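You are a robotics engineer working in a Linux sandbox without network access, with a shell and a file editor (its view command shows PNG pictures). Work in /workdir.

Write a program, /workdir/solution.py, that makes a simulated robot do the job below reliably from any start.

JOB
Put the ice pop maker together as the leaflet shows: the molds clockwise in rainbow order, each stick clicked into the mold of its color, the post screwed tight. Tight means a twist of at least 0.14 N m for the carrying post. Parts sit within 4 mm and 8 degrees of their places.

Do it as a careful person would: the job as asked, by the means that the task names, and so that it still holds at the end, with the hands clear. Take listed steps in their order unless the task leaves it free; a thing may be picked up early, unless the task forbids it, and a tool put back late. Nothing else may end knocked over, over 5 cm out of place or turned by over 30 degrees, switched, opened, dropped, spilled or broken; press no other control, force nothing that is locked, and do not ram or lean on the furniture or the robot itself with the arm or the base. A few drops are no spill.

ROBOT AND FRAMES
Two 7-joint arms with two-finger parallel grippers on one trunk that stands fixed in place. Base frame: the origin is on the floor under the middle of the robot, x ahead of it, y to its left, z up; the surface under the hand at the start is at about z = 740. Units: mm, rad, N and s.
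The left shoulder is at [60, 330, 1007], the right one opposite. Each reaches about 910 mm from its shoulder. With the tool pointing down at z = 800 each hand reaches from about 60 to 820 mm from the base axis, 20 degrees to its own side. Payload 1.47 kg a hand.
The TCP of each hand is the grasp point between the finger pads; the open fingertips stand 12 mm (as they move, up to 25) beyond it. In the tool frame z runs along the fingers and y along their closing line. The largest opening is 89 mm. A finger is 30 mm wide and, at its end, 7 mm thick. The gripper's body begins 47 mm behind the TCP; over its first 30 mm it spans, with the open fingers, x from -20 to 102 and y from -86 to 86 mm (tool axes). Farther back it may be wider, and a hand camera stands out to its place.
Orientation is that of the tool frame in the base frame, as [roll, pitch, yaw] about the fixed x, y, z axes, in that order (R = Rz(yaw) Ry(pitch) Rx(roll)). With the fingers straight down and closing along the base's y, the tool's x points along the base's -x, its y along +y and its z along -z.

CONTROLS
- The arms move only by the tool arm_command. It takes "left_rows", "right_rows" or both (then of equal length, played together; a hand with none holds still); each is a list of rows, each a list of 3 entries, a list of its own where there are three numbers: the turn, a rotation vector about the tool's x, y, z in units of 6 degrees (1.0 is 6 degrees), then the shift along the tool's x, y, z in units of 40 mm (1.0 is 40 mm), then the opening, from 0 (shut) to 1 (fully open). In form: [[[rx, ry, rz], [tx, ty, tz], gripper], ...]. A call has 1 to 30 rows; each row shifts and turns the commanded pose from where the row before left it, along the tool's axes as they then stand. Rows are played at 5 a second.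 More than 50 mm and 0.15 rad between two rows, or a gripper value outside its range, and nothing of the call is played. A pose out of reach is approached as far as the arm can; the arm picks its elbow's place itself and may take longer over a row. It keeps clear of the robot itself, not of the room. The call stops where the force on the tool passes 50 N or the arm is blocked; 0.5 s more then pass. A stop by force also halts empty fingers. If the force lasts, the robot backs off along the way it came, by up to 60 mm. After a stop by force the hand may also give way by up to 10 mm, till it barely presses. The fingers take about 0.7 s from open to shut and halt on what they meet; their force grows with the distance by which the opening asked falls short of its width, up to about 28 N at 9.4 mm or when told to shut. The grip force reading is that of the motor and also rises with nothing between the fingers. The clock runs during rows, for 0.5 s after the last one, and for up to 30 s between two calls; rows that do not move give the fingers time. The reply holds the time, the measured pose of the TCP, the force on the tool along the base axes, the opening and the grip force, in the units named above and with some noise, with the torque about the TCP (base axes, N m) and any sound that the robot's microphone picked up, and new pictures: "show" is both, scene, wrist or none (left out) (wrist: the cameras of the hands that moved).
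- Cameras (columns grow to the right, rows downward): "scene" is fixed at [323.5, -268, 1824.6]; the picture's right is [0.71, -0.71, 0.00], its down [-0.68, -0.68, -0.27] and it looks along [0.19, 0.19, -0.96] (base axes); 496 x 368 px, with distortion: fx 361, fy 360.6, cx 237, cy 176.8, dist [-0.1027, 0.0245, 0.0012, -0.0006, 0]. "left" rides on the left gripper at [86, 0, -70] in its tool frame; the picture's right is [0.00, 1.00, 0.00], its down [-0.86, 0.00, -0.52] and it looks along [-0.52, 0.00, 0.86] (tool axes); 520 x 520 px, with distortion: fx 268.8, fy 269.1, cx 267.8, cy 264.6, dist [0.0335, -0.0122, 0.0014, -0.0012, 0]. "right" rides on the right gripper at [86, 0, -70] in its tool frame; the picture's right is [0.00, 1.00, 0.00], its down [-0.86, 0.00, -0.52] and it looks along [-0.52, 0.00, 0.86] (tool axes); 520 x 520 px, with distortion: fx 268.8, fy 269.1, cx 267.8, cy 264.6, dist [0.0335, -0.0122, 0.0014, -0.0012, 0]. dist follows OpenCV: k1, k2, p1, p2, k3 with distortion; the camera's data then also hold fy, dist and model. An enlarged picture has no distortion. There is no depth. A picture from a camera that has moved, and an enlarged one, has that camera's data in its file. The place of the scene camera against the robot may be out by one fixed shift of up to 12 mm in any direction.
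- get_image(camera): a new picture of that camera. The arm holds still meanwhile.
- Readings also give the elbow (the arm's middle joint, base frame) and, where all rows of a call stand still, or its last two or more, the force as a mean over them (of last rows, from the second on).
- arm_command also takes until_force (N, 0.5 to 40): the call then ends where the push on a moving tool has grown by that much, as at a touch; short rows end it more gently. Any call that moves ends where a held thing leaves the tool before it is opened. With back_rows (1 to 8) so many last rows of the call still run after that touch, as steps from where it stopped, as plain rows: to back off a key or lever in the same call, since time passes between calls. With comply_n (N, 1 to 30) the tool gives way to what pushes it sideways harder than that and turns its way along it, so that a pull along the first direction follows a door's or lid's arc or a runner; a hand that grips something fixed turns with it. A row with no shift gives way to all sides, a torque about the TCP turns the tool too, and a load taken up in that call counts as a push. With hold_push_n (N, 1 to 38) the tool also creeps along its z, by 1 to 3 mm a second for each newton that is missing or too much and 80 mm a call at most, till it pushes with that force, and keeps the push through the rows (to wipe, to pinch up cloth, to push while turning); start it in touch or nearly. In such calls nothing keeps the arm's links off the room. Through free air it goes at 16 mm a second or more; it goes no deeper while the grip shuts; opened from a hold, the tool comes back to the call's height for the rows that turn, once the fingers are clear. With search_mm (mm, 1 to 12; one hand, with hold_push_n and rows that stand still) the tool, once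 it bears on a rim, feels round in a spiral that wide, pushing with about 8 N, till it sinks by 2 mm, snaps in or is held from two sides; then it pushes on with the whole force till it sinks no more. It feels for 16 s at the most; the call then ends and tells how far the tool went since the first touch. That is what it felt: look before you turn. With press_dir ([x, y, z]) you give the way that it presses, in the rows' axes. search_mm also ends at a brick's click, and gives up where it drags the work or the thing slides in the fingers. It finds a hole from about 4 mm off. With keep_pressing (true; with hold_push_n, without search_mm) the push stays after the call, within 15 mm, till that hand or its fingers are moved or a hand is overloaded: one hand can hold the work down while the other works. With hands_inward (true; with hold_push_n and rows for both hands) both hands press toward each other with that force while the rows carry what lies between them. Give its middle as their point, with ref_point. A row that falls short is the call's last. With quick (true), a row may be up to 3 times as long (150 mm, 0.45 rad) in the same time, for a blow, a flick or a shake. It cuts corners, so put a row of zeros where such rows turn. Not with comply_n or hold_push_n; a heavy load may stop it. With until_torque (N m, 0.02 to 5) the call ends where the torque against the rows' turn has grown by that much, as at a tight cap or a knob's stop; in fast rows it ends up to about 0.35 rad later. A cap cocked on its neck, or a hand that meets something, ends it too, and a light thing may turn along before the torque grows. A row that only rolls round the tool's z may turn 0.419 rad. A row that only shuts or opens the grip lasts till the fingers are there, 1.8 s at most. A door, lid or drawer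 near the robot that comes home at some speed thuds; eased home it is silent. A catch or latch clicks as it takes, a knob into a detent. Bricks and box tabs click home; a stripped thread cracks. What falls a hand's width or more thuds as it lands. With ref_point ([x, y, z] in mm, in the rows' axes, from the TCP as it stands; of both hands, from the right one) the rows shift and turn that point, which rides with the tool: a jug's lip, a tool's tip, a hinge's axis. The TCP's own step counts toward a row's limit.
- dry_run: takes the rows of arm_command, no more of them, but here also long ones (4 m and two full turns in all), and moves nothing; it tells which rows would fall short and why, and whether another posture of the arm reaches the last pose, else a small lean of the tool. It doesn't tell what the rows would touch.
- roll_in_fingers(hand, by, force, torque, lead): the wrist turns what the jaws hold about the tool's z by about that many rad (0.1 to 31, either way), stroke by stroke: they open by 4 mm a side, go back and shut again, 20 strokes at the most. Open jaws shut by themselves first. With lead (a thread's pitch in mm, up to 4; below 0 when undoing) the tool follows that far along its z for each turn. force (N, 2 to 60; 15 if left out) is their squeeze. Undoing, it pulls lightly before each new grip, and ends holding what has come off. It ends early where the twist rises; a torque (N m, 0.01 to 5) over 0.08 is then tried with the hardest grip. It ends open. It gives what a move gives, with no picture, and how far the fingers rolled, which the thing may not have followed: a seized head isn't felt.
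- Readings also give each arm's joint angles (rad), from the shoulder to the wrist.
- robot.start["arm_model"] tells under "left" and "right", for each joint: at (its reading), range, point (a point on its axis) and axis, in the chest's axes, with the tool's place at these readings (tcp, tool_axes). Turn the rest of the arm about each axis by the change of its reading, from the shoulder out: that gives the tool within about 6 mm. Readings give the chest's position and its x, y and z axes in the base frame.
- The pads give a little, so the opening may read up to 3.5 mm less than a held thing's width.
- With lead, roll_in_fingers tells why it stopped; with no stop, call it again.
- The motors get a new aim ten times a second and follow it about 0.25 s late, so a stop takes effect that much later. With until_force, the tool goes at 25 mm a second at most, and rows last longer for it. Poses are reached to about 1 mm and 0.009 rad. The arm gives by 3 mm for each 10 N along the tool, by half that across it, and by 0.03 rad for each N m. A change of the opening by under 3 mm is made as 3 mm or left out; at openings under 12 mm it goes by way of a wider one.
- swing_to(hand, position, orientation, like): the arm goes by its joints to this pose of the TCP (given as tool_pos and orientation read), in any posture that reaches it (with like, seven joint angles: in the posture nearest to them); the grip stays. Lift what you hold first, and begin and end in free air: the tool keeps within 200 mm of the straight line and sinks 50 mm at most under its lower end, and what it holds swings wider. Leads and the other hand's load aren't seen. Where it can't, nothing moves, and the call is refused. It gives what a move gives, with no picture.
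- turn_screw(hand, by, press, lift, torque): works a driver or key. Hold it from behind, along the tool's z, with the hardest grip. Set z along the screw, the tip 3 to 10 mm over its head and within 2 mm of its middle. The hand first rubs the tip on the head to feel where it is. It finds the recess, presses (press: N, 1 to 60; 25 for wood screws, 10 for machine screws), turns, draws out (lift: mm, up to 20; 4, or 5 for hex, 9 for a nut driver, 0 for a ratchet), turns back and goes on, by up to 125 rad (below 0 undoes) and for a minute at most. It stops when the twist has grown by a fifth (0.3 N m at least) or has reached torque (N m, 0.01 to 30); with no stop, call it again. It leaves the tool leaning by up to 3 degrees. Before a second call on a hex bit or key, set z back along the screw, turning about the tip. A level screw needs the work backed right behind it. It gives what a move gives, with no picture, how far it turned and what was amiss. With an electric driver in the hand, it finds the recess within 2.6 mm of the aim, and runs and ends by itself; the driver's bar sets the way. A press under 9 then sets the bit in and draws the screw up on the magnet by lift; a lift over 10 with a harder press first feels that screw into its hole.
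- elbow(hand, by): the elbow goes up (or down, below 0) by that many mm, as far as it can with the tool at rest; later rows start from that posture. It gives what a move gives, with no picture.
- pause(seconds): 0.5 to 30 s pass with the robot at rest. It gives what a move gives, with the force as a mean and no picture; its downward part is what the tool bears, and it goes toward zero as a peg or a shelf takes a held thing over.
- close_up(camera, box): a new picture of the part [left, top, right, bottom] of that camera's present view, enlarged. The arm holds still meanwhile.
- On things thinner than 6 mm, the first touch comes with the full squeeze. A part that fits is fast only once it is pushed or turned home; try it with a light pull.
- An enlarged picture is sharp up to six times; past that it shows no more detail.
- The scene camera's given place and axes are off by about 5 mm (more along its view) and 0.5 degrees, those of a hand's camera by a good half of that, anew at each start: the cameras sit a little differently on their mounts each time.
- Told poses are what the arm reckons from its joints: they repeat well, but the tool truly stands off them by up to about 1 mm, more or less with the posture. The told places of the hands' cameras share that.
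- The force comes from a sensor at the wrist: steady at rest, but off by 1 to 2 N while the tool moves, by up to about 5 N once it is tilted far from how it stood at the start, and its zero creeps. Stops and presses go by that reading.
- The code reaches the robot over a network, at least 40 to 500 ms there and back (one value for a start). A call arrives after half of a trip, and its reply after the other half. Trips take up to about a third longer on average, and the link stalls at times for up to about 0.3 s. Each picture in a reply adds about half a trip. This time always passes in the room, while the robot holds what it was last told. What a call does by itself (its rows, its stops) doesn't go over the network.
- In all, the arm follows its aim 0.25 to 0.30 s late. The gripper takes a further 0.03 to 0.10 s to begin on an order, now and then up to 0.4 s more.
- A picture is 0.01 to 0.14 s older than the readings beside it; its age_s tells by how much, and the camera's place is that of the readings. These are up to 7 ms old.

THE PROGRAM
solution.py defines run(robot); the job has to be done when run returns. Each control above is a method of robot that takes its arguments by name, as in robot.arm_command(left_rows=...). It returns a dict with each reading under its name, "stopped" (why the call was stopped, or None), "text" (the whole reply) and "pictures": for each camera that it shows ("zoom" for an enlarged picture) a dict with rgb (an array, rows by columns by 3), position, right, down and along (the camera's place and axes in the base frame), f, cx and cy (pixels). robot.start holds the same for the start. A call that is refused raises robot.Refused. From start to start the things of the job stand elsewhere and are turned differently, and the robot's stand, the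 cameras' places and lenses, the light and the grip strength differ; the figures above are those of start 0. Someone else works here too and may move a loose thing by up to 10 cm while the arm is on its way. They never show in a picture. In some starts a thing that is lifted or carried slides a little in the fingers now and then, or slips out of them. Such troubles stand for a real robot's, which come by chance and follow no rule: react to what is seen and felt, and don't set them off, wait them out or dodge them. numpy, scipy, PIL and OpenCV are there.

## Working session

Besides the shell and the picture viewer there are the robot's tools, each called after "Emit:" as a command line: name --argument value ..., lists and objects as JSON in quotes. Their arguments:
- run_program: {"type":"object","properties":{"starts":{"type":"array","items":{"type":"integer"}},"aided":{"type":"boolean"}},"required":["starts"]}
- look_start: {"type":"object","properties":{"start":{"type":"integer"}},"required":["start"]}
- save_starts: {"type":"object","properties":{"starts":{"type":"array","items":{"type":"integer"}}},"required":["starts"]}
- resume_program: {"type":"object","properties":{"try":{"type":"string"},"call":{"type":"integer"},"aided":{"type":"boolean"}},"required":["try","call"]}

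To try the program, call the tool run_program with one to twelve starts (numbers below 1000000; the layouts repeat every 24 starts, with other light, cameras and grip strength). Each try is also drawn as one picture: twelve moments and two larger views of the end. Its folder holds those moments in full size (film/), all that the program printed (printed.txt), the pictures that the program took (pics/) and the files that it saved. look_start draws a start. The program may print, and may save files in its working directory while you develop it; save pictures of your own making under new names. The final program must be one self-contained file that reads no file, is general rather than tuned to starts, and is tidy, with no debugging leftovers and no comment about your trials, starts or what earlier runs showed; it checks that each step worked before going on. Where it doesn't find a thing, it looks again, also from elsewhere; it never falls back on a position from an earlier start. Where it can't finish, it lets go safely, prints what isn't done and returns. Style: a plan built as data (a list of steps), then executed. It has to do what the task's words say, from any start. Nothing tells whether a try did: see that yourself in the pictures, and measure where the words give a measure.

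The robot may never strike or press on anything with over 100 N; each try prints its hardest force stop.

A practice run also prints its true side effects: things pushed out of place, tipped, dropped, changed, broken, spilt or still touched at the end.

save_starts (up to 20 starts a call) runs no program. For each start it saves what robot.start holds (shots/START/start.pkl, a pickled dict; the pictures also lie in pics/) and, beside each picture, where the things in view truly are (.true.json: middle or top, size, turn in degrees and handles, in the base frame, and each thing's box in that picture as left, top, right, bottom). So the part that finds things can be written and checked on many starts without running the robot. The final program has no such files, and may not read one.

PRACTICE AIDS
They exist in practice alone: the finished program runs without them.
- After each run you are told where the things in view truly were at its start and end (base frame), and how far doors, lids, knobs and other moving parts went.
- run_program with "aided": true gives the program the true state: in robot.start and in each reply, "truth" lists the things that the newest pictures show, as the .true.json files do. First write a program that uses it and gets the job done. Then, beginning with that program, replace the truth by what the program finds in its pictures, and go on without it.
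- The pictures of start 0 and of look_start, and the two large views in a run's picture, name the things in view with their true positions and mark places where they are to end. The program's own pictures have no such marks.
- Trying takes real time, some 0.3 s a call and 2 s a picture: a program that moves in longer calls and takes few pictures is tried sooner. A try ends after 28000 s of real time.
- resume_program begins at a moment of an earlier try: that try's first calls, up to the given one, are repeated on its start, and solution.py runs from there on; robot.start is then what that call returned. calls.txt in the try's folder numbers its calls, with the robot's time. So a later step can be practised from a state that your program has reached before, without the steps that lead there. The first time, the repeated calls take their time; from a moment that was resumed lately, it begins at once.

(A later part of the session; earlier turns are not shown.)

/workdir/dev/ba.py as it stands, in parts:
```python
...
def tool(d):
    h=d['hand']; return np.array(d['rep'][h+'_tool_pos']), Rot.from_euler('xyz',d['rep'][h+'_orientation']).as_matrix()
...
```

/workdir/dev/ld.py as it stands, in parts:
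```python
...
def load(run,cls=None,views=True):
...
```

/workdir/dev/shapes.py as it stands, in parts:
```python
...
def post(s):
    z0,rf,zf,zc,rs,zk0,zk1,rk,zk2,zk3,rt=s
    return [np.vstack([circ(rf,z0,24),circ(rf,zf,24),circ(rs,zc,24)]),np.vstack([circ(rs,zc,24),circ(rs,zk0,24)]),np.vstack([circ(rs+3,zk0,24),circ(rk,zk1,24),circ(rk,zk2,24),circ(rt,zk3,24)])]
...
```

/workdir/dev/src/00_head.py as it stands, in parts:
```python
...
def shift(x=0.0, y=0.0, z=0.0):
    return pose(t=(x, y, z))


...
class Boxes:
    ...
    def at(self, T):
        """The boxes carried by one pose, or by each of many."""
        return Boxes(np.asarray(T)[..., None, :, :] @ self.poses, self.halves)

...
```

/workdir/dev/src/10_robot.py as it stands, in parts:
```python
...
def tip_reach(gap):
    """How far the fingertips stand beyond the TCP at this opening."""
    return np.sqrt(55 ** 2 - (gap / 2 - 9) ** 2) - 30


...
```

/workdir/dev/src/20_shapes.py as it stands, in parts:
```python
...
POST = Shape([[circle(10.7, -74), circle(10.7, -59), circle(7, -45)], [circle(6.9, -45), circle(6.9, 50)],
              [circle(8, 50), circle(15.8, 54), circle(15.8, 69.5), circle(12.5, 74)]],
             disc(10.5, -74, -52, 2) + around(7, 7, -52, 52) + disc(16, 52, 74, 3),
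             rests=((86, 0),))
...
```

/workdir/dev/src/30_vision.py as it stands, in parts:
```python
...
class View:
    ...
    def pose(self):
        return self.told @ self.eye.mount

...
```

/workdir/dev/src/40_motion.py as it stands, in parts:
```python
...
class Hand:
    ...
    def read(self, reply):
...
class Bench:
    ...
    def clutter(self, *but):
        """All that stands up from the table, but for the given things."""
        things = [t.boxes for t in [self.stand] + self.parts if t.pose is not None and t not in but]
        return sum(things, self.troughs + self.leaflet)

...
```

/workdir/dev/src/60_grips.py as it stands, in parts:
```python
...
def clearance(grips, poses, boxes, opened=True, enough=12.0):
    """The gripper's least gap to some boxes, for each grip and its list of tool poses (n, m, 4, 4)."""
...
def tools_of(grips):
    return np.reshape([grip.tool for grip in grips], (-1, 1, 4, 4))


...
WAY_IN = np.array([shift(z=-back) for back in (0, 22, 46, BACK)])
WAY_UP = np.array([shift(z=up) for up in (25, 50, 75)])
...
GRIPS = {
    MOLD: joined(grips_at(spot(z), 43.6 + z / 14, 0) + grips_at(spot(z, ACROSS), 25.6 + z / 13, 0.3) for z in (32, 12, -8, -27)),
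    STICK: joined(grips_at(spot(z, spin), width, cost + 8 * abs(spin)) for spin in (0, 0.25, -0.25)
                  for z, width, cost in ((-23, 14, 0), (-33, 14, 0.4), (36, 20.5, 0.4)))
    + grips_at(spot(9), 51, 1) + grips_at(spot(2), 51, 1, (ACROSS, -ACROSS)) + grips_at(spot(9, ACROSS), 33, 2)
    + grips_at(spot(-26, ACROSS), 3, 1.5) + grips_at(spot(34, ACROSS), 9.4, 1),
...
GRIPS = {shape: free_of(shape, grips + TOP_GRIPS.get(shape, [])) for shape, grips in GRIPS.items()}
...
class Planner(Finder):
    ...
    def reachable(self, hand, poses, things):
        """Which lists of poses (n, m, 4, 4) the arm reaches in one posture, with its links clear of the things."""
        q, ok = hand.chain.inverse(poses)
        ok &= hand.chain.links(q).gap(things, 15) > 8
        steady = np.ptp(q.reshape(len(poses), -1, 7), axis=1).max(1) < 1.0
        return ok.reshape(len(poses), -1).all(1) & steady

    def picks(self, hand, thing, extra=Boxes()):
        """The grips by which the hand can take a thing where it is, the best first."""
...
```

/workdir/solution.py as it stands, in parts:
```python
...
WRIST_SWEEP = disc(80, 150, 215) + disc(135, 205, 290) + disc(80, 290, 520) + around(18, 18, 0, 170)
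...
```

```bash
cd /workdir; cat dev/src/60_grips.py
```

```text
# ---------------------------------------------------------------- ways to hold a thing

class Grip:
    """The tool's pose in a thing's frame, the width between the pads, how poor the hold is, and how far
    from the thing each open finger passes."""

    def __init__(self, tool, width, cost=0.0, play=7.0):
        self.tool, self.width, self.cost, self.play = tool, width, cost, play

    @property
    def opening(self):
        return max(self.width + 2 * self.play, 13)

    def but(self, cost, play=None):
        return Grip(self.tool, self.width, self.cost + cost, play or self.play)


def clearance(grips, poses, boxes, opened=True, enough=12.0):
    """The gripper's least gap to some boxes, for each grip and its list of tool poses (n, m, 4, 4)."""
    sizes = np.array([grip.opening if opened else grip.width for grip in grips])
    gaps = np.zeros(len(grips))
    for size in np.unique(sizes):
        placings = gripper_boxes(size).at(poses[sizes == size].reshape(-1, 4, 4))
        gaps[sizes == size] = placings.gap(boxes, enough).reshape(-1, poses.shape[1]).min(1)
    return gaps


def tools_of(grips):
    return np.reshape([grip.tool for grip in grips], (-1, 1, 4, 4))


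BACK = 70.0
WAY_IN = np.array([shift(z=-back) for back in (0, 22, 46, BACK)])
WAY_UP = np.array([shift(z=up) for up in (25, 50, 75)])
ALL_ROUND = np.arange(-18, 18) * np.pi / 18


def grips_at(spot, width, cost, leans=ALL_ROUND, depths=(4, 7, 12)):
    """Grips that close along a spot's x axis. With no lean they come from its z; the tips reach `depth` beyond it."""
    return [Grip(spot @ turn('z', side) @ turn('y', np.pi + lean) @ shift(z=depth - tip_reach(width)), width,
                 cost + 0.04 * max(12 - depth, 0) ** 2)
            for side in (np.pi / 2, -np.pi / 2) for lean in leans for depth in depths]


def spot(z, spin=0.0):
    return shift(z=z) @ turn('z', spin)


def free_of(shape, grips):
    """The grips in which only the pads touch the shape."""
    snug = [grip.but(0, 2.0) for grip in grips]
    gaps = np.minimum(clearance(snug, tools_of(grips), shape.boxes, enough=2), clearance(grips, tools_of(grips) @ WAY_IN, shape.boxes, enough=2))
    return [grip for grip, gap in zip(grips, gaps) if gap > 0.8]


def joined(lists):
    return list(itertools.chain.from_iterable(lists))


ACROSS = np.pi / 2
GRIPS = {
    MOLD: joined(grips_at(spot(z), 43.6 + z / 14, 0) + grips_at(spot(z, ACROSS), 25.6 + z / 13, 0.3) for z in (32, 12, -8, -27)),
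    STICK: joined(grips_at(spot(z, spin), width, cost + 8 * abs(spin)) for spin in (0, 0.25, -0.25)
                  for z, width, cost in ((-23, 14, 0), (-33, 14, 0.4), (36, 20.5, 0.4)))
    + grips_at(spot(9), 51, 1) + grips_at(spot(2), 51, 1, (ACROSS, -ACROSS)) + grips_at(spot(9, ACROSS), 33, 2)
    + grips_at(spot(-26, ACROSS), 3, 1.5) + grips_at(spot(34, ACROSS), 9.4, 1),
    POST: joined(grips_at(spot(z, spin), width, cost, ALL_ROUND[(np.abs(np.sin(ALL_ROUND)) > 0.7)])
                 for spin in ALL_ROUND[:18] for z, width, cost in ((-25, 14, 1), (0, 14, 0), (22, 14, 0), (62, 31.6, 2))),
    STAND: joined(grips_at(pocket @ shift(z=27), 50.5, 0, np.linspace(-0.8, 0.8, 9), (7, 10)) for pocket in POCKETS)}
TOP_GRIPS = {
    MOLD: grips_at(spot(32), 46, 0, (0, 0.1, 0.2, 0.3, -0.1, -0.2, -0.3), (8, 13)),
    STICK: grips_at(spot(36), 20.5, 0, (0,), (20,)) + grips_at(spot(36), 20.5, 1, (0, 0.15, -0.15), (14,)),
    POST: joined(grips_at(spot(62, spin), 31.6, 0, (0,), (12,)) for spin in ALL_ROUND[:18:2])}
GRIPS = {shape: free_of(shape, grips + TOP_GRIPS.get(shape, [])) for shape, grips in GRIPS.items()}
TWINS = {MOLD: (0, np.pi), STICK: (0, np.pi), POST: ALL_ROUND[::3]}
MOST_LEAN = {MOLD: 0.45, STICK: 0.3, POST: 0.2}
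HOVER = {MOLD: 70.0, STICK: 65.0, POST: 45.0}


class Planner(Finder):
    """Chooses how to pick a part up, whether to pass it from hand to hand, and how to set it in."""

    def reachable(self, hand, poses, things):
        """Which lists of poses (n, m, 4, 4) the arm reaches in one posture, with its links clear of the things."""
        q, ok = hand.chain.inverse(poses)
        ok &= hand.chain.links(q).gap(things, 15) > 8
        steady = np.ptp(q.reshape(len(poses), -1, 7), axis=1).max(1) < 1.0
        return ok.reshape(len(poses), -1).all(1) & steady

    def picks(self, hand, thing, extra=Boxes()):
        """The grips by which the hand can take a thing where it is, the best first."""
        tilts = np.arccos(-(thing.pose @ tools_of(GRIPS[thing.shape]))[:, 0, 2, 2].clip(-1, 1))
        grips = [grip.but(3 * tilt ** 2 + cost, play) for grip, tilt in zip(GRIPS[thing.shape], tilts) if tilt < 1.05
                 for play, cost in ((7.0, 0), (3.5, 2))]
        clutter = self.clutter(thing) + self.walls + extra
        tests = (
            lambda g, T: (clearance(g, T, self.table + self.plates, False), 1.2, 4, 0.8),
            lambda g, T: (clearance(g, T @ WAY_IN, clutter), 1.0, 9, 0.8),
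            lambda g, T: (clearance(g, WAY_UP @ T, clutter, False), 0.0, 4, 0.3),
            lambda g, T: (clearance(g, T, self.cloth), -99, 6, 0.3),
            lambda g, T: (1.0 * self.reachable(hand, np.hstack([T, T @ WAY_IN[-1], WAY_UP[-1] @ T]), clutter + self.table), 0.5, 0, 0))
        for test in tests:
            if grips:
                gaps, least, wanted, price = test(grips, thing.pose @ tools_of(grips))
                grips = [grip.but(price * max(wanted - gap, 0)) for grip, gap in zip(grips, gaps) if gap > least]
        return sorted(grips, key=lambda grip: grip.cost)

    def settings(self, hand, part, grips):
        """The grips in which the hand can set the part in, camera outward, each with the part's turn in its seat."""
        options = [(grip.but(0, 4.0), spin) for grip in grips for spin in TWINS[part.shape]
                   if -grip.tool[2, 2] > np.cos(MOST_LEAN[part.shape])
                   and (part is self.post or (turn('z', spin) @ grip.tool)[1, 0] > 0.8)]
        if not options:
            return []
        grips = [grip for grip, _ in options]
        tools = np.array([[self.stand.pose @ part.seat @ turn('z', spin) @ grip.tool] for grip, spin in options])
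        clutter, hover = self.clutter(part), shift(z=HOVER[part.shape])
        if hand.other.held is self.stand:
            clutter += hand.other.arm_boxes()
        gaps = clearance(grips, np.hstack([tools, tools @ WAY_IN[1:], WAY_UP[:2] @ tools]), clutter)
        ok = self.reachable(hand, np.hstack([tools, hover @ tools]), clutter + self.walls) & (gaps > 1.0)
        rolls = np.abs(hand.chain.inverse(tools)[0][:, 6]) * (part is self.post)
        found = [(grip.but(0.6 * max(9 - gap, 0) + 12 * (1 - grip.tool[2, 2] ** 2) + 0.1 * roll, 6.0), spin)
                 for (grip, spin), gap, roll, good in zip(options, gaps, rolls, ok) if good]
        return sorted(found, key=lambda option: option[0].cost)

    def passes(self, giving, grips):
        """The grips that the other hand can take while one holds the part, the best first."""
        if not grips:
            return []
        shut, opened = (gripper_boxes(gap).at(giving.tool) for gap in (giving.width, giving.width + 12))
        leaving = sum((gripper_boxes(giving.width + 12).at(giving.tool @ back) for back in WAY_IN[1:3]), opened)
        gaps = np.minimum(clearance(grips, tools_of(grips) @ WAY_IN, shut), clearance(grips, tools_of(grips), leaving, False))
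        return sorted((grip.but(0.5 * max(10 - gap, 0)) for grip, gap in zip(grips, gaps) if gap > 3), key=lambda grip: grip.cost)

    def meeting(self, hand, part, giving, taking):
        """A pose of the part, low over the table, in which one hand can pass it to the other. None if there is none."""
        a, b = giving.tool[:3, 2], taking.tool[:3, 2]
        middle = frame(a + b + 0.01 * taking.tool[:3, 0], hand.side * (a - b) + 1e-6, (giving.tool + taking.tool)[:3, 3] / 2)
        options = [(abs(pitch - 0.3) + abs(roll) + abs(yaw) + (z - 880) / 60 + abs(y) / 300 + abs(x - 470) / 150,
                    shift(x, y, z) @ turn('z', yaw) @ turn('y', -pitch) @ turn('x', roll) @ frame(-UP, (0, -1, 0)) @ inv(middle))
                   for x in (430, 500, 570) for y in (-130, 0, 130) for z in (880, 940, 1000) for pitch in (0, 0.45, 0.9, 1.35)
                   for roll, yaw in ((0, 0), (0.35, 0), (-0.35, 0), (0, 0.4), (0, -0.4))]
        poses = np.array([H for _, H in sorted(options, key=lambda option: option[0])])
        things = self.obstacles(part) + self.cloth
        for batch in np.array_split(poses, 9):
            for arm, grip in ((hand, giving), (hand.other, taking)):
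                tools = batch[:, None] @ grip.tool @ WAY_IN[[0, -1]]
                if len(batch):
                    batch = batch[(clearance([grip] * len(batch), tools, things, enough=30) > 25) & self.reachable(arm, tools, things)]
            for H in batch[part.shape.boxes.at(batch).gap(things) > 25] if len(batch) else ():
                links = [arm.chain.links(arm.chain.inverse(H @ grip.tool)[0]) for arm, grip in ((hand, giving), (hand.other, taking))]
                if links[0].gap(Boxes(links[1].poses[0], links[1].halves), 60)[0] > 50:
                    return H
        return None

    def route(self, hand, part, giving, passes, endings):
        """The way on from a hold with at most so many passes: its cost, and the next grip and meeting if any."""
        direct = self.settings(hand, part, [Grip(giving.tool, giving.width)])
        if direct:
            return direct[0][0].cost, None
        if hand.other not in endings:
            endings[hand.other] = [grip for grip, _ in self.settings(hand.other, part, TOP_GRIPS[part.shape])]
        for taking in self.passes(giving, endings[hand.other])[:4] if passes else ():
            H = self.meeting(hand, part, giving, taking)
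            if H is not None:
                return 6 + taking.cost, (taking, H)
        if passes > 1:
            sideways = [g for g in GRIPS[part.shape] if g.tool[2, 3] < 5 and abs(g.tool[2, 2]) < 0.4 or g.tool[2, 2] > 0.6]
            for taking in self.passes(giving, sideways)[:12]:
                cost, _ = self.route(hand.other, part, taking, 1, endings)
                H = self.meeting(hand, part, giving, taking) if cost < np.inf else None
                if H is not None:
                    return 8 + taking.cost + cost, (taking, H)
        return np.inf, None

    def choose_pick(self, part):
        """The hand and grip with which the part gets into its seat most easily."""
        options = sorted(((grip, hand) for hand in self.hands for grip in self.picks(hand, part)), key=lambda o: o[0].cost)
        best, endings = (np.inf, None, None), {}
        for hand in self.hands:
            for grip, _ in self.settings(hand, part, [grip for grip, owner in options if owner is hand])[:1]:
                pick = next(g for g, owner in options if g.tool is grip.tool and owner is hand)
                best = min(best, (grip.cost + 2 * (hand is not self.nearer_hand(part)), hand, pick), key=lambda o: o[0])
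        for passes, least, tries in ((1, 6, 60), (2, 14, 6)):
            for grip, hand in options[:tries]:
                if grip.cost + least + 1 < best[0]:
                    cost = grip.cost + self.route(hand, part, grip, passes, endings)[0]
                    best = min(best, (cost + 2 * (hand is not self.nearer_hand(part)), hand, grip), key=lambda o: o[0])
        if best[1] is None:
            raise Trouble(f'there is no way to take the {part.name}')
        return best[1:]

    def stand_moves(self):
        """The free shifts of the stand, and no shift at all; first the one that suits both hands best."""
        here = self.stand.pose
        moves = np.array([np.eye(4)] + [shift(x - here[0, 3], y) for x in range(430, 680, 20) for y in range(-120, 121, 15)])
        riders = [part for part in self.parts if part.seated]
        things = self.clutter(self.stand, *riders)
        body = disc(87, 0, POCKET_TOP, 6).at(here)
        gaps = [body.at(np.eye(4) + share * (moves - np.eye(4))).gap(things + self.plates + self.cloth, 10)
                for share in np.linspace(0, 1, 9)]
        moves = moves[np.min(gaps, axis=0) > min(gaps[0][0] - 0.5, 4)]
        work = np.array([pocket @ frame((0, -0.15, -1), (0, 1, 0), (0, 0, z)) for pocket in POCKETS for z in (95, 200)])
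        missed = sum((~hand.chain.inverse(moves[:, None] @ here @ work)[1]).reshape(len(moves), -1).sum(1) for hand in self.hands)
        lengths = np.linalg.norm(moves[:, :3, 3], axis=1)
        costs = 2 * missed + 1.5 * (lengths > 0) + lengths / 150 + (60 - body.at(moves).gap(things, 60)) / 30
        return moves[np.argsort(costs)]

    def free_spot(self, hand):
        """A tool pose in which the held part is as low as can be on a bare piece of the table."""
        part, load = hand.held, hand.tool_boxes()
        turns = [turn('z', yaw) @ turn('y', tilt) @ DOWN @ turn('z', roll) for yaw in ALL_ROUND[::6]
                 for tilt in (0, 0.4, 0.8, 1.1) for roll in ALL_ROUND[::9]]
        turns.append(pose(hand.pose[:3, :3]))
        options = []
        for R in turns:
            low = resting(part.shape, R @ inv(hand.grip), TABLE_Z) @ hand.grip
            low[2, 3] += max(3 - gripper_boxes(hand.gap + 10).at(shift(500) @ low).gap(self.table)[0], 0)
            height = (low @ inv(hand.grip))[2, 3]
            options += [(height + abs(y - hand.side * 200) / 30, shift(x, y) @ low) for x in (400, 460, 520) for y in range(-400, 401, 80)]
        tools = np.array([T for _, T in sorted(options, key=lambda option: option[0])])[:, None]
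        things = self.clutter(part) + self.plates + self.cloth + self.walls
        tools = tools[load.at(tools[:, 0]).gap(things, 50) > 45]
        for T in tools[self.reachable(hand, np.hstack([tools, shift(z=60) @ tools]), things), 0]:
            return T
        raise Trouble(f'there is no room to put the {part.name} down')
```

```bash
cd /workdir; cat dev/src/70_job.py; cat dev/debug.py dev/main_test.py dev/ld.py dev/t5.py
```

```text
# ---------------------------------------------------------------- handling the things

THREAD_PITCH, TIGHT, CLICK_FORCE = 1.5, 0.2, 40.0
WRIST_SWEEP = around(18, 18, 0, 140) + disc(48, 135, 205) + disc(82, 200, 225) + disc(122, 220, 290) + disc(75, 290, 520)


class Job(Planner):
    """The skills of which the job is made."""

    def __init__(self, robot):
        super().__init__(robot)
        self.stand_in_doubt = True

    def approach(self, hand, T):
        """Goes on to a pose, feeling for anything in the way."""
        if self.glide(hand, T, 6, until_force=8)['stopped']:
            self.glide(hand, hand.pose @ shift(z=-50))
            raise Trouble(f'the {hand.name} hand touched something on its way')

    def close_on(self, hand, thing, grip):
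        self.set_fingers(hand, 0)
        if not max(grip.width - 6, 0.3) < hand.gap < grip.width + 5:
            self.let_go(hand, grip.opening)
            raise Trouble(f'the {hand.name} hand missed the {thing.name}')
        hand.held, hand.grip, hand.width = thing, inv(thing.pose) @ hand.pose, grip.width

    def let_go(self, hand, opening=None):
        """Opens a little and draws the hand back along its fingers."""
        hand.held = None
        self.set_fingers(hand, opening or max(hand.width + 10, 13))
        self.glide(hand, hand.pose @ shift(z=-BACK), 20)

    def check_hold(self, hand):
        if hand.gap < max(hand.width - 6, 0.3):
            part, hand.held = hand.held, None
            part.pose = None
            raise Trouble(f'the {part.name} slipped out of the {hand.name} hand')

    def take(self, hand, thing, grip, views):
        """Grips a thing where the views showed it, after a last look to see that it is still there."""
        planned = thing.pose
        self.go(hand, planned @ grip.tool @ WAY_IN[-1])
        self.set_fingers(hand, grip.opening)
        view = self.look(hand)
        self.notice_changes(view)
        T = refine([view], thing.shape, thing.cue, planned, self.screens(thing), (8, 5, 3), RESTING, pose(t=planned[:3, 3]))
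        in_sight = view.shows(placed(planned, thing.shape.points), self.screens(thing)).mean() > 0.4
        if thing.pose is not planned or in_sight and (apart(T, planned)[0] > 6 or self.shown(thing, view) < 0.2):
            raise Trouble(f'the {thing.name} has been moved')
        self.approach(hand, planned @ grip.tool)
        self.close_on(hand, thing, grip)

    def pick(self, part):
        views = self.locate(part)
        hand, grip = self.choose_pick(part)
        self.park(hand.other)
        self.take(hand, part, grip, views)
        hand.grip = grip.tool
        self.glide(hand, WAY_UP[-1] @ hand.pose, 15)
        return hand

    def pass_on(self, giver, grip, meeting):
        """Hands a part over in the air and gives the hand that has it then."""
        part, taker = giver.held, giver.other
        self.go(giver, meeting @ giver.grip)
        self.check_hold(giver)
        if not self.travel(taker, part.pose @ grip.tool @ shift(z=-BACK - 30)):
            self.go(taker, part.pose @ grip.tool @ WAY_IN[-1])
        self.set_fingers(taker, max(grip.opening, 60))
        self.check_hold(giver)
        planned = part.pose
        self.measure_grip(giver, [self.look(hand, part.points) for hand in self.hands])
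        if apart(planned, part.pose)[0] > 15 or not self.passes(Grip(giver.grip, giver.width), [grip]):
            self.park(taker)
            return giver
        taker.opening = grip.opening
        self.glide(taker, part.pose @ grip.tool @ WAY_IN[-1], still=3)
        self.approach(taker, part.pose @ grip.tool)
        self.close_on(taker, part, grip)
        self.let_go(giver)
        giver.opening = FULL_GAP
        self.glide(giver, giver.pose @ shift(z=-30), still=2)
        self.check_hold(taker)
        self.measure_grip(taker, [self.look(hand, part.points) for hand in self.hands])
        self.park(giver)
        return taker

    def fetch(self, part):
        """Gets the part into a hand that can set it in, and gives that hand."""
        self.ready_stand()
        hand = next((hand for hand in self.hands if hand.held is part), None) or self.pick(part)
        self.check_hold(hand)
        self.measure_grip(hand, [self.look(hand, part.points)])
        for _ in range(5):
            cost, step = self.route(hand, part, Grip(hand.grip, hand.width), 2, {})
            if step is None:
                break
            hand = self.pass_on(hand, *step)
        if step is not None or cost == np.inf:
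            self.put_down(hand)
            raise Trouble(f'the {part.name} could not be set in from that hold')
        return hand

    def put_down(self, hand):
        spot = self.free_spot(hand)
        self.go(hand, shift(z=60) @ spot)
        self.glide(hand, spot, 4, until_force=4)
        self.let_go(hand)

    def ready_stand(self):
        """Makes sure of where the stand is, and slides it to where both hands reach every pocket."""
        if self.stand_in_doubt:
            free = [hand for hand in self.hands if not hand.held]
            views = self.locate_stand(min(free, key=lambda hand: hand is not self.nearer_hand(self.stand)))
            handle = self.post if self.post.seated else self.stand
            options = [(grip, hand) for hand in free for grip in self.picks(hand, handle)]
            things = self.clutter(self.stand, *[part for part in self.parts if part.seated])
            for move in self.stand_moves():
                if not move[:2, 3].any():
                    break
                path = np.linspace(np.eye(4), move, 8) @ handle.pose
                fit = [(grip, hand) for grip, hand in options
                       if clearance([grip], (path @ grip.tool)[None], things)[0] > 5
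                       and self.reachable(hand, np.vstack([path @ grip.tool, path[-1] @ grip.tool @ WAY_IN])[None], things)[0]]
                if fit:
                    grip, hand = min(fit, key=lambda option: option[0].cost)
                    self.slide_stand(hand, handle, grip, move, views)
                    break
            self.stand_in_doubt = False

    def slide_stand(self, hand, handle, grip, move, views):
        before = self.stand.pose
        self.park(hand.other)
        self.take(hand, handle, grip, views)
        start = hand.pose
        self.glide(hand, shift(z=3 * (handle is self.post)) @ move @ start, 10, until_force=12)
        self.glide(hand, shift(z=start[2, 3] - hand.pose[2, 3]) @ hand.pose)
        self.note_stand(pose(t=(hand.pose - start)[:3, 3] * (1, 1, 0)) @ before)
        self.let_go(hand)
        self.locate_stand(hand)

    def line_up(self, hand, lift):
        """Brings the held part over its seat, `lift` above it, and gives the tool's pose for the seat."""
        part = hand.held
        for _, spin in self.settings(hand, part, [Grip(hand.grip, hand.width)]):
            if self.travel(hand, shift(z=HOVER[part.shape]) @ self.stand.pose @ part.seat @ turn('z', spin) @ hand.grip):
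                break
        else:
            raise Trouble(f'the {part.name} cannot be brought over its seat')
        for _ in range(4):
            self.check_hold(hand)
            view = self.look(hand, np.vstack([part.points, self.stand.points]))
            self.measure_grip(hand, [view])
            if not self.follow_stand([view]):
                raise Trouble('the stand is not where it was')
            if not self.settings(hand, part, [Grip(hand.grip, hand.width)]):
                raise Trouble(f'the {part.name} has slid in the fingers')
            seat = self.stand.pose @ part.seat @ turn('z', spin) @ hand.grip
            distance, angle = apart(hand.pose, shift(z=lift) @ seat)
            if distance < 4 and angle < 0.04:
                return seat
            self.glide(hand, shift(z=lift) @ seat, 12)
        raise Trouble(f'the {part.name} does not hold still in the fingers')

    def lower(self, hand, seat, first, last):
        """Lowers the held part till it touches, slowly from `first` down to `last` above its seat. Gives the rest of the way."""
        if not self.glide(hand, shift(z=first) @ seat, 3, until_force=5)['stopped']:
            self.glide(hand, shift(z=last) @ seat, 1.5, until_force=4)
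        self.check_hold(hand)
        return (hand.pose - seat)[2, 3]

    def feel_way_in(self, hand, seat):
        """Feels round for the opening, where the part has landed on its rim."""
        down = (hand.pose[:3, :3].T @ -UP).tolist()
        self.play(hand, [[[0, 0, 0], [0, 0, 0]]] * 3, hold_push_n=8, search_mm=4, press_dir=down)
        return (hand.pose - seat)[2, 3]

    def leave_in_seat(self, hand):
        """Lets go of a part that was set in, and looks whether it sits as it should."""
        part = hand.held
        self.let_go(hand)
        self.set_fingers(hand, 75)
        part.seated = True
        self.note_stand(self.stand.pose)
        views = [self.look(hand, np.vstack([part.points, self.stand.points]))]
        if not (self.follow_stand(views) and self.check_seat(part, views)):
            views = self.locate_stand(hand)
            if not self.check_seat(part, views):
                raise Trouble(f'the {part.name} does not sit in its place')

    def screw_post(self, post):
        hand = self.fetch(post)
        helper = hand.other
        self.park(hand)
        views = self.locate_stand(helper)
        for grip in self.picks(helper, self.stand, WRIST_SWEEP.at(self.stand.pose))[:1]:
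            self.take(helper, self.stand, grip, views)
        if helper.held is not self.stand:
            raise Trouble('the stand cannot be held')
        seat = self.line_up(hand, 22)
        seat = shift(*OFFSET) @ seat
        left = self.lower(hand, seat, 15, -2)
        log('post left', left, terr(post))
        if left > 8.5:
            left = self.feel_way_in(hand, seat)
            log('post searched', left, DBG['reply']['text'].split('chest axes')[1][40:])
        for _ in range(3):
            r = self.call('roll_in_fingers', hand=hand.name, by=31, lead=THREAD_PITCH, torque=TIGHT)
            hand.held = None
            self.look(helper)
            log('post', (hand.pose - seat)[:3, 3], r['text'].split('chest axes')[1][40:], r['right_wrist_torque'], DBG['truth']['carrying post'], DBG['truth']['ice pop stand'])
            if r['stopped']: break
        hand.held = post
        self.let_go(helper)
        self.park(helper)
        self.leave_in_seat(hand)

    def place_mold(self, mold):
        hand = self.fetch(mold)
        seat = self.line_up(hand, 36)
        if self.lower(hand, seat, 5, -5) > 4:
            raise Trouble(f'the {mold.name} caught on its pocket')
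        self.leave_in_seat(hand)

    def place_stick(self, stick):
        if not self.molds[self.sticks.index(stick)].seated:
            raise Trouble(f'the mold for the {stick.name} is not in its place')
        hand = self.fetch(stick)
        seat = self.line_up(hand, 30)
        left = self.lower(hand, seat, 10, -8)
        log('stick left', left)
        if left > 4.5:
            raise Trouble(f'the {stick.name} caught on its mold')
        touch = hand.pose
        for depth in np.arange(3, 30, 1.5):
            reply = self.glide(hand, shift(z=-depth) @ touch, 3, still=1)
            if 'snap' in reply['text'] or hand.force[2] > CLICK_FORCE or reply['stopped']:
                break
        log('stick pressed', depth, hand.force, (hand.pose - seat)[:3, 3], 'snap' in reply['text'])
        self.glide(hand, shift(z=1) @ hand.pose)
        if 'snap' not in reply['text']:
            raise Trouble(f'the {stick.name} did not click')
        self.leave_in_seat(hand)

    def recover(self):
        """After a trouble: lets go of the stand, sees what is still held, and gets the hands into free air."""
        self.stand_in_doubt = True
        for hand in self.hands:
            if hand.held is self.stand or hand.held and hand.held.seated:
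                self.let_go(hand)
            elif hand.held and hand.gap < max(hand.width - 6, 0.3):
                hand.held.pose, hand.held = None, None
            if self.room(hand, hand.joints)[0] < 10:
                self.glide(hand, shift(z=60) @ hand.pose if hand.held else hand.pose @ shift(z=-50), 15)
        for hand in sorted(self.hands, key=lambda hand: hand.held is not None):
            self.travel(hand, hand.rest)


# ================= development only
import pickle, time, traceback
np.set_printoptions(precision=1, suppress=True, linewidth=200)
DBG = dict(views=[], truth={}, t=0.0, events=[], n=0)
DBG['log'] = []
def log(*a): DBG['log'].append(' '.join(str(x) for x in ('[%4.0f #%d]' % (DBG['t'], DBG['n']),) + a))
_call = Bench.call
def call(self, control, **a):
    DBG['n'] += 1
    try: r = _call(self, control, **a)
    except self.robot.Refused as e:
        log('REFUSED', control, str(e)[:200]); raise
    DBG['t'] = r.get('time', DBG['t'])
    if r.get('truth'):
        DBG['now'] = {t['name']: t for t in r['truth']}; DBG['truth'].update(DBG['now'])
    if r.get('pictures'): DBG['pic'] = list(r['pictures'].values())[0]
    if r.get('stopped'): log('stopped', control, r['stopped'].replace('the force on the tool changed by as much as was asked; the commanded pose now lies on the row\'s line, as far along as the tool got', 'touch'))
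    DBG['reply'] = r
    return r
Bench.call = call
_look = Bench.look
def look(self, hand, focus=None):
    v = _look(self, hand, focus); v.id = len(DBG['views'])
    pic = dict(DBG['pic']); pic['rgb'] = cv2.imencode('.jpg', np.asarray(pic['rgb']), [cv2.IMWRITE_JPEG_QUALITY, 97, cv2.IMWRITE_JPEG_SAMPLING_FACTOR, cv2.IMWRITE_JPEG_SAMPLING_FACTOR_444])[1].tobytes()
    DBG['views'].append(dict(hand=hand.name, pic=pic, blind=(v.blind.poses, v.blind.halves), truth=DBG.get('now'), call=DBG['n'], tool=hand.pose,
                             things={t.name: t.pose for t in [self.stand] + self.parts}))
    return v
Bench.look = look
def tname(t): return {'stand': 'ice pop stand', 'post': 'carrying post'}.get(t.name, t.name)
def terr(t, T=None):
    T = t.pose if T is None else T
    r = DBG['truth'].get(tname(t))
    if r is None or T is None: return '-'
    c = T[:3, 3] + (T[:3, 2] * 17 if t.name == 'stand' else 0)
    return 'err %s tilt %.0f/%d' % (c - r['centre'], np.degrees(np.arccos(np.clip(T[2, 2], -1, 1))), r['tilt'])
def state(b):
    B = lambda x: (x.poses, x.halves)
    return dict(things={t.name: t.pose for t in [b.stand] + b.parts}, eyes={h.name: (h.eye.mount, h.eye.white) for h in b.hands},
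                boxes={k: B(getattr(b, k)) for k in ('walls', 'plates', 'troughs', 'leaflet', 'cloth')},
                start={k: v for k, v in b.robot.start.items() if k != 'pictures'})
def dump(b):
    pickle.dump(dict(state(b), views=DBG['views'], truth=DBG['truth'], events=DBG['events']), open('data.pkl', 'wb'))
def desc(g): return 'w%.0f play%.0f cost%.1f z%.0f lean%.0f' % (g.width, g.play, g.cost, (g.tool @ shift(z=tip_reach(g.width) - 10))[2, 3], np.degrees(np.arccos(np.clip(-g.tool[2, 2], -1, 1))))
def delta(A, B):
    D = inv(A) @ B
    return '%s %s' % (D[:3, 3], np.degrees(Rot.from_matrix(D[:3, :3]).as_rotvec()))
def wrap(cls, name, after, before=None):
    f = getattr(cls, name)
    def g(self, *a, **k):
        pre = before(self, *a, **k) if before else None
        r = f(self, *a, **k)
        after(self, r, pre, *a, **k)
        return r
    setattr(cls, name, g)
wrap(Finder, 'locate', lambda s, r, pre, p: log('located', p.name, terr(p), ['%d:%.2f' % (v.id, s.shown(p, v)) for v in r]))
wrap(Planner, 'choose_pick', lambda s, r, pre, p: log('pick', p.name, r[0].name, desc(r[1]), 'tilt %.0f' % np.degrees(np.arccos(-(p.pose @ r[1].tool)[2, 2]))))
wrap(Finder, 'measure_grip', lambda s, r, pre, h, V: log('grip', h.name, [v.id for v in V], 'gap', h.gap, 'score %.2f' % r, 'moved', delta(inv(pre) @ shift(z=0), inv(h.grip)), terr(h.held)), lambda s, h, V: h.grip)
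wrap(Finder, 'follow_stand', lambda s, r, pre, V: log('stand', r, [v.id for v in V], delta(pre, s.stand.pose), terr(s.stand)), lambda s, V: s.stand.pose)
wrap(Job, 'pass_on', lambda *a: None, lambda s, h, g, H: log('pass', h.name, desc(g), H[:3, 3]))
def _cs(s, r, pre, p, V):
    place = s.stand.pose @ p.seat
    T = refine(V, p.shape, p.cue, place, s.screens(p), (6, 4, 2, 1.5), (4, 4, 4, 0.06, 0.06, 0.001 if p is s.post else 0.1))
    log('seat', p.name, r, [v.id for v in V], '%.2f' % support(V, p.shape, p.cue, T, s.screens(p)), delta(place, T), terr(p, place))
wrap(Finder, 'check_seat', _cs)
wrap(Job, 'slide_stand', lambda *a: None, lambda s, h, hd, g, m, V: log('slide', h.name, hd.name, desc(g), m[:3, 3]))
wrap(Job, 'lower', lambda s, r, pre, h, *a: log('lowered', '%.1f' % r, h.force))
wrap(Job, 'put_down', lambda *a: None, lambda s, h: log('PUT DOWN', h.held.name))
def run(robot):
    global OFFSET
    b = Job(robot)
    OFFSET = (2.5, 0, 0) if robot.start['left_tool_pos'][0] * 10 % 2 < 1 else (0, 0, 0)
    try:
        b.survey()
        log('offset', OFFSET)
        for f, p in [(b.screw_post, b.post)]:
            for _ in range(2):
                try: f(p); break
                except Trouble as e:
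                    log('TROUBLE', e); b.recover()
    except Exception: print(traceback.format_exc()[-900:])
    dump(b); open('log.txt', 'w').write('\n'.join(DBG['log']))
import pickle,sys,time,glob
for f in sorted(glob.glob('dev/src/*.py')): exec(compile(open(f).read(),f,'exec'))
np.set_printoptions(precision=1,suppress=True,linewidth=170)
src=open('dev/vt.py').read(); exec(src[src.index('def draw'):src.index('def loadv')]); exec(src[src.index('def crop'):src.index('def calibrated')])
class FakeRobot:
    class Refused(Exception): pass
    def __init__(s,start): s.start=start
def load(run,cls=None,views=True):
    d=pickle.load(open(glob.glob(f'runs/{run}/data.pkl')[-1],'rb'))
    b=(cls or globals().get('Job',Finder))(FakeRobot(d['start']))
    for h in b.hands: h.eye.mount,h.eye.white=d['eyes'][h.name]
    for k,v in d['boxes'].items(): setattr(b,k,Boxes(*v))
    b.by={t.name:t for t in [b.stand]+b.parts}
    for k,T in d['things'].items(): b.by[k].pose=T
    b.d=d; b.truth=d['truth']
    def view(i):
        v=d['views'][i]; pic=dict(v['pic']); pic['rgb']=cv2.imdecode(np.frombuffer(pic['rgb'],np.uint8),1)
        x=View(pic,getattr(b,v['hand']).eye,Boxes(*v['blind'])); x.rgb=pic['rgb']; x.hand=v['hand']; x.info=v; x.id=i; return x
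    b.view=view
    return b
def tname(t): return {'stand': 'ice pop stand', 'post': 'carrying post'}.get(t.name, t.name)
def terr(b,t,T=None):
    T=t.pose if T is None else T
    if T is None: return None
    return T[:3,3]+(T[:3,2]*17 if t.name=='stand' else 0)-b.truth[tname(t)]['centre']
exec(open('dev/ld.py').read())
t0=time.time(); print({len(g) for g in GRIPS.values()})
def desc(g): return 'w%.0f play%.0f cost%.1f z%.0f lean%.0f'%(g.width,g.play,g.cost,(g.tool@shift(z=tip_reach(g.width)-10))[2,3],np.degrees(np.arccos(-g.tool[2,2])))
b=load(sys.argv[1],Planner); b.note_stand(b.stand.pose)
for p in b.parts:
    if p.pose is None: continue
    t0=time.time()
    try:
        h,g=b.choose_pick(p); c,nx=b.route(h,p,g,2,{})
        print(p.name,h.name,desc(g),'tilt%.0f'%np.degrees(np.arccos(-(p.pose@g.tool)[2,2])),'route %.1f'%c,*((desc(nx[0]),nx[1][:3,3]) if nx else ()),'t%.1f'%(time.time()-t0))
    except Trouble as e: print(e,len(b.picks(b.nearer_hand(p),p)))
    p.seated=True; b.note_stand(b.stand.pose)
```

View /workdir/start0/pics/000_scene.png

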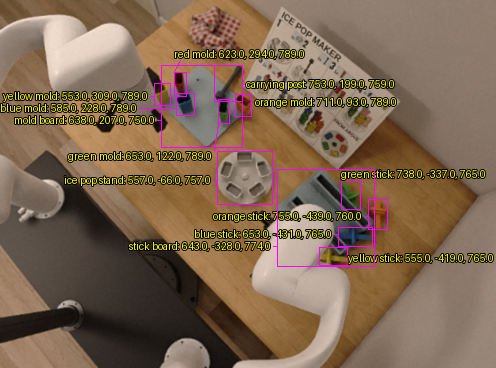

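```bash
cd /workdir; ls runs; ls runs/010_start*/ | head -40; cat runs/010_start*/log.txt | cut -c1-260 | head -70
```

```text
003_start0
004_start0
005_start3
006_start16
007_start0
007_start1
007_start10
007_start11
007_start2
007_start3
007_start4
007_start5
007_start6
007_start7
007_start8
007_start9
008_start3
009_start3
010_start0
010_start17
010_start23
010_start5
runs/010_start0/:
calls.txt
data.pkl
film
film.png
log.txt
pics
printed.txt
solution.py

runs/010_start17/:
calls.txt
data.pkl
film
film.png
log.txt
pics
printed.txt
solution.py

runs/010_start23/:
calls.txt
data.pkl
film
film.png
log.txt
pics
printed.txt
solution.py

runs/010_start5/:
calls.txt
data.pkl
film
film.png
log.txt
pics
printed.txt
solution.py
[  76 #35] offset (0, 0, 0)
[ 112 #38] stand True [16] [ 0.9  0.7 -0. ] [ 0.   0.  -0.4] err [ 0.3 -0.8  0.9] tilt 0/0
[ 112 #38] slide left stand w50 play7 cost0.2 z27 lean0 [-27.3  30.    0. ]
[ 139 #51] stand True [18] [ 1.1 -1.6  0. ] [0.  0.  0.3] err [-0.8  0.1  0.9] tilt 0/0
[ 144 #55] located post err [0.2 0.3 0.5] tilt 84/84 ['19:0.76', '20:0.74']
[ 144 #55] pick post left w14 play7 cost1.2 z-25 lean80 tilt 4
[ 160 #63] grip left [22] gap 13.6 score 0.78 moved [-0.1 -2.4  0.5] [ 0.1 -0.4  0.2] err [0.3 0.6 1.3] tilt 84/84
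[ 160 #63] pass left w32 play6 cost0.0 z60 lean0 [430.2  12.6 857. ]
[ 172 #69] grip left [23, 24] gap 13.6 score 0.56 moved [-0.9  3.9  0.4] [ 2.7  1.  -0.2] err [ 1.4 -0.8 -0.4] tilt 37/40
[ 186 #77] grip right [25, 26] gap 31.3 score 0.56 moved [ 0.1 -1.6  0.1] [-3.  -0.5  2. ] err [1.4 0.3 0.5] tilt 40/40
[ 198 #81] stand True [27] [0.  0.3 0. ] [ 0. -0. -0.] err [-0.5 -0.1  0.9] tilt 0/0
[ 198 #81] TROUBLE the stand cannot be held
[ 206 #85] stand True [28] [-0.2  0.   0. ] [0. 0. 0.] err [-0.4  0.1  1. ] tilt 0/0
[ 206 #86] grip right [29] gap 31.3 score 0.61 moved [ 0.5  1.8 -1. ] [ 1.5 -0.1 -1. ] err [ 0.9 -2.7  0.2] tilt 2/1
[ 210 #88] stand True [30] [-0.   0.1  0. ] [0. 0. 0.] err [-0.3  0.1  1. ] tilt 0/0
[ 210 #88] TROUBLE the stand cannot be held[  68 #36] offset (2.5, 0, 0)
[ 104 #39] stand True [16] [-1.2  0.  -0.1] [-0.   0.  -0.2] err [-0.2  1.8  1.1] tilt 0/0
[ 104 #39] slide left stand w50 play7 cost0.2 z27 lean0 [-169.8   30.     0. ]
[ 133 #52] stand True [18] [0.4 0.8 0. ] [0.  0.  0.1] err [0.2 0.7 1.1] tilt 0/0
[ 138 #56] located post err [ 0.1 -0.2 -0. ] tilt 92/92 ['19:0.74', '20:0.75']
[ 138 #56] pick post left w14 play7 cost0.9 z22 lean100 tilt 8
[ 150 #63] grip left [22] gap 13.7 score 0.28 moved [ 1.1  4.6 -1.6] [ 6.1 -1.6  0.1] err [-1.  -0.3  5.4] tilt 98/92
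[ 150 #63] pass left w32 play6 cost0.7 z60 lean0 [499.8  34.9 847.4]
[ 160 #69] grip left [23, 24] gap 13.7 score 0.48 moved [-1.1 -5.7  1.2] [-5.9  1.7 -0.2] err [-0.3 -0.6 -0.6] tilt 47/47
[ 172 #77] grip right [25, 26] gap 31.2 score 0.66 moved [ 0.2 -0.3 -1.1] [-0.1  0.  -0.2] err [-0.1  0.9 -1.9] tilt 47/47
[ 180 #81] stand True [27] [-0.  -0.1  0. ] [ 0. -0.  0.] err [0.1 0.8 1.1] tilt 0/0
[ 180 #81] TROUBLE the stand cannot be held
[ 186 #85] stand True [28] [ 0.  -0.1 -0. ] [ 0. -0. -0.] err [0.  0.7 1.1] tilt 0/0
[ 186 #86] grip right [29] gap 31.2 score 0.62 moved [-0.7  0.3 -0.6] [ 0.2  0.1 -0.9] err [ 0.3 -0.1 -1.1] tilt 0/0
[ 189 #88] stand True [30] [-0.1  0.   0. ] [ 0. -0.  0.] err [0.  0.8 1.1] tilt 0/0
[ 189 #88] TROUBLE the stand cannot be held[  75 #36] offset (2.5, 0, 0)
[ 112 #39] stand True [16] [ 0.9 -1.2 -0.1] [-0.   0.   0.2] err [-1.3 -0.5  1.6] tilt 0/0
[ 112 #39] slide left stand w50 play7 cost0.2 z27 lean0 [-164.7   15.     0. ]
[ 142 #52] stand True [18] [-0.1  0.6 -0. ] [0.  0.  0.1] err [-1.   0.3  1.6] tilt 0/0
[ 148 #56] located post err [-0.1 -0.1  1. ] tilt 91/92 ['19:0.61', '20:0.71']
[ 148 #56] pick post left w14 play7 cost0.0 z22 lean90 tilt 2
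[ 163 #63] grip left [22] gap 13.7 score 0.80 moved [ 0.1 -0.2  1.3] [-0.  -0.2  0. ] err [ 0.1 -0.3  2.3] tilt 91/91
[ 163 #63] pass left w32 play6 cost0.0 z60 lean0 [429.9  29.2 841.8]
[ 175 #69] grip left [23, 24] gap 13.7 score 0.59 moved [-0.3 -0.3 -0.2] [ 0.4  0.  -0. ] err [-0.1  0.6  1. ] tilt 46/45
[ 188 #77] grip right [25, 26] gap 31.9 score 0.57 moved [-0.  -2.7  0. ] [-0.3 -0.  -3.7] err [ 0.2 -1.  -1.3] tilt 45/45
[ 197 #79] stopped swing_to stopped (right hand): the held thing left the tool; the commanded pose is now the measured one
[ 197 #79] TROUBLE the right arm was stopped: stopped (right hand): the held thing left the tool; the commanded pose is now the measured one
[ 203 #84] stand True [27] [ 0.7 -0.9 -0.1] [-0.   0.   0.2] err [-1.8 -0.5  1.6] tilt 0/0
[ 222 #96] located post err [-1.  -0.4 -0.9] tilt 73/73 ['31:0.80', '32:0.78']
[ 222 #96] pick post right w14 play7 cost0.0 z-1 lean70 tilt 5
[ 240 #103] grip right [34] gap 14.1 score 0.79 moved [ 0.1 -0.3 -0.3] [0.1 0.  0. ] err [-0.4 -0.1 -0.7] tilt 74/73
[ 240 #103] pass right w32 play6 cost0.0 z60 lean0 [499.7 -29.  852.2]
[ 248 #108] grip right [35, 36] gap 14.1 score 0.60 moved [ 0.2  1.1 -0.3] [-0.9  0.4  0.2] err [-0.6 -0.4 -0.1] tilt 54/55
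[ 260 #116] grip left [37, 38] gap 31.5 score 0.65 moved [-0.2  0.3  0.5] [ 0.2 -0.2 -0.5] err [-0.1 -0.3  0.1] tilt 54/54
[ 271 #120] stand True [39] [ 0.1  0.2 -0.1] [-0.  0.  0.] err [-1.5 -0.6  1.5] tilt 0/0
[ 271 #120] TROUBLE the stand cannot be held[  76 #37] offset (2.5, 0, 0)
[ 107 #39] stand True [16] [ 0.2 -0.1 -0. ] [ 0. -0. -0.] err [-0.5 -0.6  1. ] tilt 0/0
[ 107 #39] slide left stand w50 play7 cost0.2 z27 lean0 [-121.5  -15.     0. ]
[ 137 #51] stand True [18] [ 0.4 -0.   0. ] [ 0.  -0.  -0.4] err [-0.7 -0.7  1. ] tilt 0/0
[ 142 #55] located post err [0.1 1.1 1. ] tilt 86/88 ['19:0.86', '20:0.70']
[ 142 #55] TROUBLE there is no way to take the post
[ 149 #59] stand True [21] [ 0.   0.2 -0. ] [ 0. -0.  0.] err [-0.5 -0.7  1. ] tilt 0/0
[ 158 #65] located post err [ 0.4 -0.9  0.7] tilt 88/88 ['22:0.85', '23:0.70']
[ 158 #65] TROUBLE there is no way to take the post
```

```bash
cd /workdir; python3 - <<'E'
import re
p='dev/src/60_grips.py'; s=open(p).read()
s=s.replace("""        clutter = self.clutter(thing) + self.walls + extra
        tests = (
            lambda g, T: (clearance(g, T, self.table + self.plates, False), 1.2, 4, 0.8),
            lambda g, T: (clearance(g, T @ WAY_IN, clutter), 1.0, 9, 0.8),
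            lambda g, T: (clearance(g, WAY_UP @ T, clutter, False), 0.0, 4, 0.3),
            lambda g, T: (clearance(g, T, self.cloth), -99, 6, 0.3),
            lambda g, T: (1.0 * self.reachable(hand, np.hstack([T, T @ WAY_IN[-1], WAY_UP[-1] @ T]), clutter + self.table), 0.5, 0, 0))
""","""        clutter = self.clutter(thing) + self.walls + extra
        rise = shift()[None] if thing is self.stand else WAY_UP
        tests = (
            lambda g, T: (clearance(g, T, self.table + self.plates, False), 1.2, 4, 0.8),
            lambda g, T: (clearance(g, T @ WAY_IN, clutter), 1.0, 9, 0.8),
            lambda g, T: (clearance(g, rise @ T, clutter, False), 0.0, 4, 0.3),
            lambda g, T: (clearance(g, T, self.cloth), -99, 6, 0.3),
            lambda g, T: (1.0 * self.reachable(hand, np.hstack([T, T @ WAY_IN[-1], rise[-1] @ T]), clutter + self.table), 0.5, 0, 0))
""")
open(p,'w').write(s)
E
cat > dev/t6.py <<'E'
exec(open('dev/ld.py').read())
def desc(g): return 'w%.0f play%.0f cost%.1f z%.0f lean%.0f'%(g.width,g.play,g.cost,(g.tool@shift(z=tip_reach(g.width)-10))[2,3],np.degrees(np.arccos(-g.tool[2,2])))
for run in ('010_start0','010_start17','010_start23'):
    b=load(run); b.post.pose=None
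    for h in b.hands:
        G=b.picks(h,b.stand,WRIST_SWEEP.at(b.stand.pose)); print(run,h.name,len(G),[desc(g) for g in G[:3]])
b=load('010_start5'); p=b.post; h=b.left
print(p.pose)
tilts=np.arccos(-(p.pose@tools_of(GRIPS[POST]))[:,0,2,2].clip(-1,1))
G=[(g,t) for g,t in zip(GRIPS[POST],tilts) if t<1.05]
gs=[g for g,_ in G]; T=p.pose@tools_of(gs)
ok=b.reachable(h,np.hstack([T,T@WAY_IN[-1],WAY_UP[-1]@T]),b.clutter(p)+b.table)
fl=clearance(gs,T,b.table+b.plates,False)
print(ok.sum())
names={t.name:t.boxes for t in [b.stand]+b.parts if t is not p and t.pose is not None}; names.update(leaf=b.leaflet,walls=b.walls,cloth=b.cloth)
idx=np.nonzero(ok)[0]; idx=idx[np.argsort(-fl[idx])][:25]
for i in idx:
    g=gs[i]; gaps={k:round(float(clearance([g],T[i:i+1]@WAY_IN,v)[0]),1) for k,v in names.items()}
    print(desc(g),'tilt%.0f floor %.1f'%(np.degrees(G[i][1]),fl[i]),{k:v for k,v in gaps.items() if v<10})
E
python3 dev/t6.py
```

```text
010_start0 left 0 []
010_start0 right 0 []
010_start17 left 0 []
010_start17 right 0 []
010_start23 left 0 []
010_start23 right 0 []
[[  0.7  -0.7   0.1 839.4]
 [  0.1  -0.1  -1.  398.1]
 [  0.7   0.7   0.  754.7]
 [  0.    0.    0.    1. ]]
154
w14 play7 cost2.6 z23 lean80 tilt35 floor 2.8 {'yellow stick': -4.9, 'cloth': -9.4}
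w14 play7 cost2.6 z23 lean80 tilt35 floor 2.8 {'yellow stick': -2.6, 'cloth': -9.4}
w14 play7 cost2.6 z24 lean70 tilt38 floor 0.7 {'cloth': -9.0}
w14 play7 cost2.6 z24 lean70 tilt38 floor 0.7 {'yellow stick': 6.3, 'cloth': -9.0}
w14 play7 cost1.0 z23 lean80 tilt35 floor 0.4 {'yellow stick': -2.6, 'cloth': -11.9}
w14 play7 cost1.0 z23 lean80 tilt35 floor 0.4 {'yellow stick': -4.9, 'cloth': -11.9}
w14 play7 cost2.6 z24 lean70 tilt47 floor -0.2 {'yellow stick': -1.1, 'cloth': -6.9}
w14 play7 cost2.6 z2 lean70 tilt38 floor -0.2 {'yellow stick': -5.2, 'cloth': -13.9}
w14 play7 cost2.6 z2 lean70 tilt38 floor -0.2 {'yellow stick': -8.0, 'cloth': -13.9}
w14 play7 cost3.6 z-26 lean100 tilt36 floor -0.4 {'yellow stick': -0.0, 'cloth': -10.1}
w14 play7 cost3.6 z-26 lean100 tilt36 floor -0.4 {'yellow stick': 6.0, 'cloth': -10.1}
w14 play7 cost2.6 z20 lean110 tilt40 floor -0.5 {'yellow stick': -11.8, 'cloth': -12.8}
w14 play7 cost2.6 z20 lean110 tilt40 floor -0.5 {'yellow stick': -11.8, 'cloth': -12.8}
w14 play7 cost2.6 z25 lean60 tilt43 floor -1.2 {'cloth': -8.5}
w14 play7 cost2.6 z25 lean60 tilt43 floor -1.2 {'cloth': -8.5}
w14 play7 cost2.6 z-2 lean110 tilt40 floor -1.4 {'yellow stick': -5.3, 'cloth': -14.0}
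w14 play7 cost2.6 z-2 lean110 tilt40 floor -1.4 {'yellow stick': -2.8, 'cloth': -14.0}
w14 play7 cost1.0 z23 lean70 tilt38 floor -1.7 {'yellow stick': 8.9, 'cloth': -11.6}
w14 play7 cost1.0 z23 lean70 tilt38 floor -1.7 {'yellow stick': 6.3, 'cloth': -11.6}
w14 play7 cost2.6 z25 lean60 tilt50 floor -1.8 {'yellow stick': 1.5, 'cloth': -6.5}
w14 play7 cost2.6 z25 lean60 tilt50 floor -1.8 {'cloth': -6.5}
w14 play7 cost2.6 z3 lean60 tilt43 floor -2.1 {'yellow stick': 7.3, 'cloth': -14.0}
w14 play7 cost2.6 z3 lean60 tilt43 floor -2.1 {'yellow stick': 1.4, 'cloth': -14.0}
w14 play7 cost2.6 z19 lean120 tilt46 floor -2.2 {'yellow stick': -8.7, 'cloth': -12.9}
w14 play7 cost2.6 z19 lean120 tilt46 floor -2.2 {'yellow stick': -5.2, 'cloth': -12.9}
```

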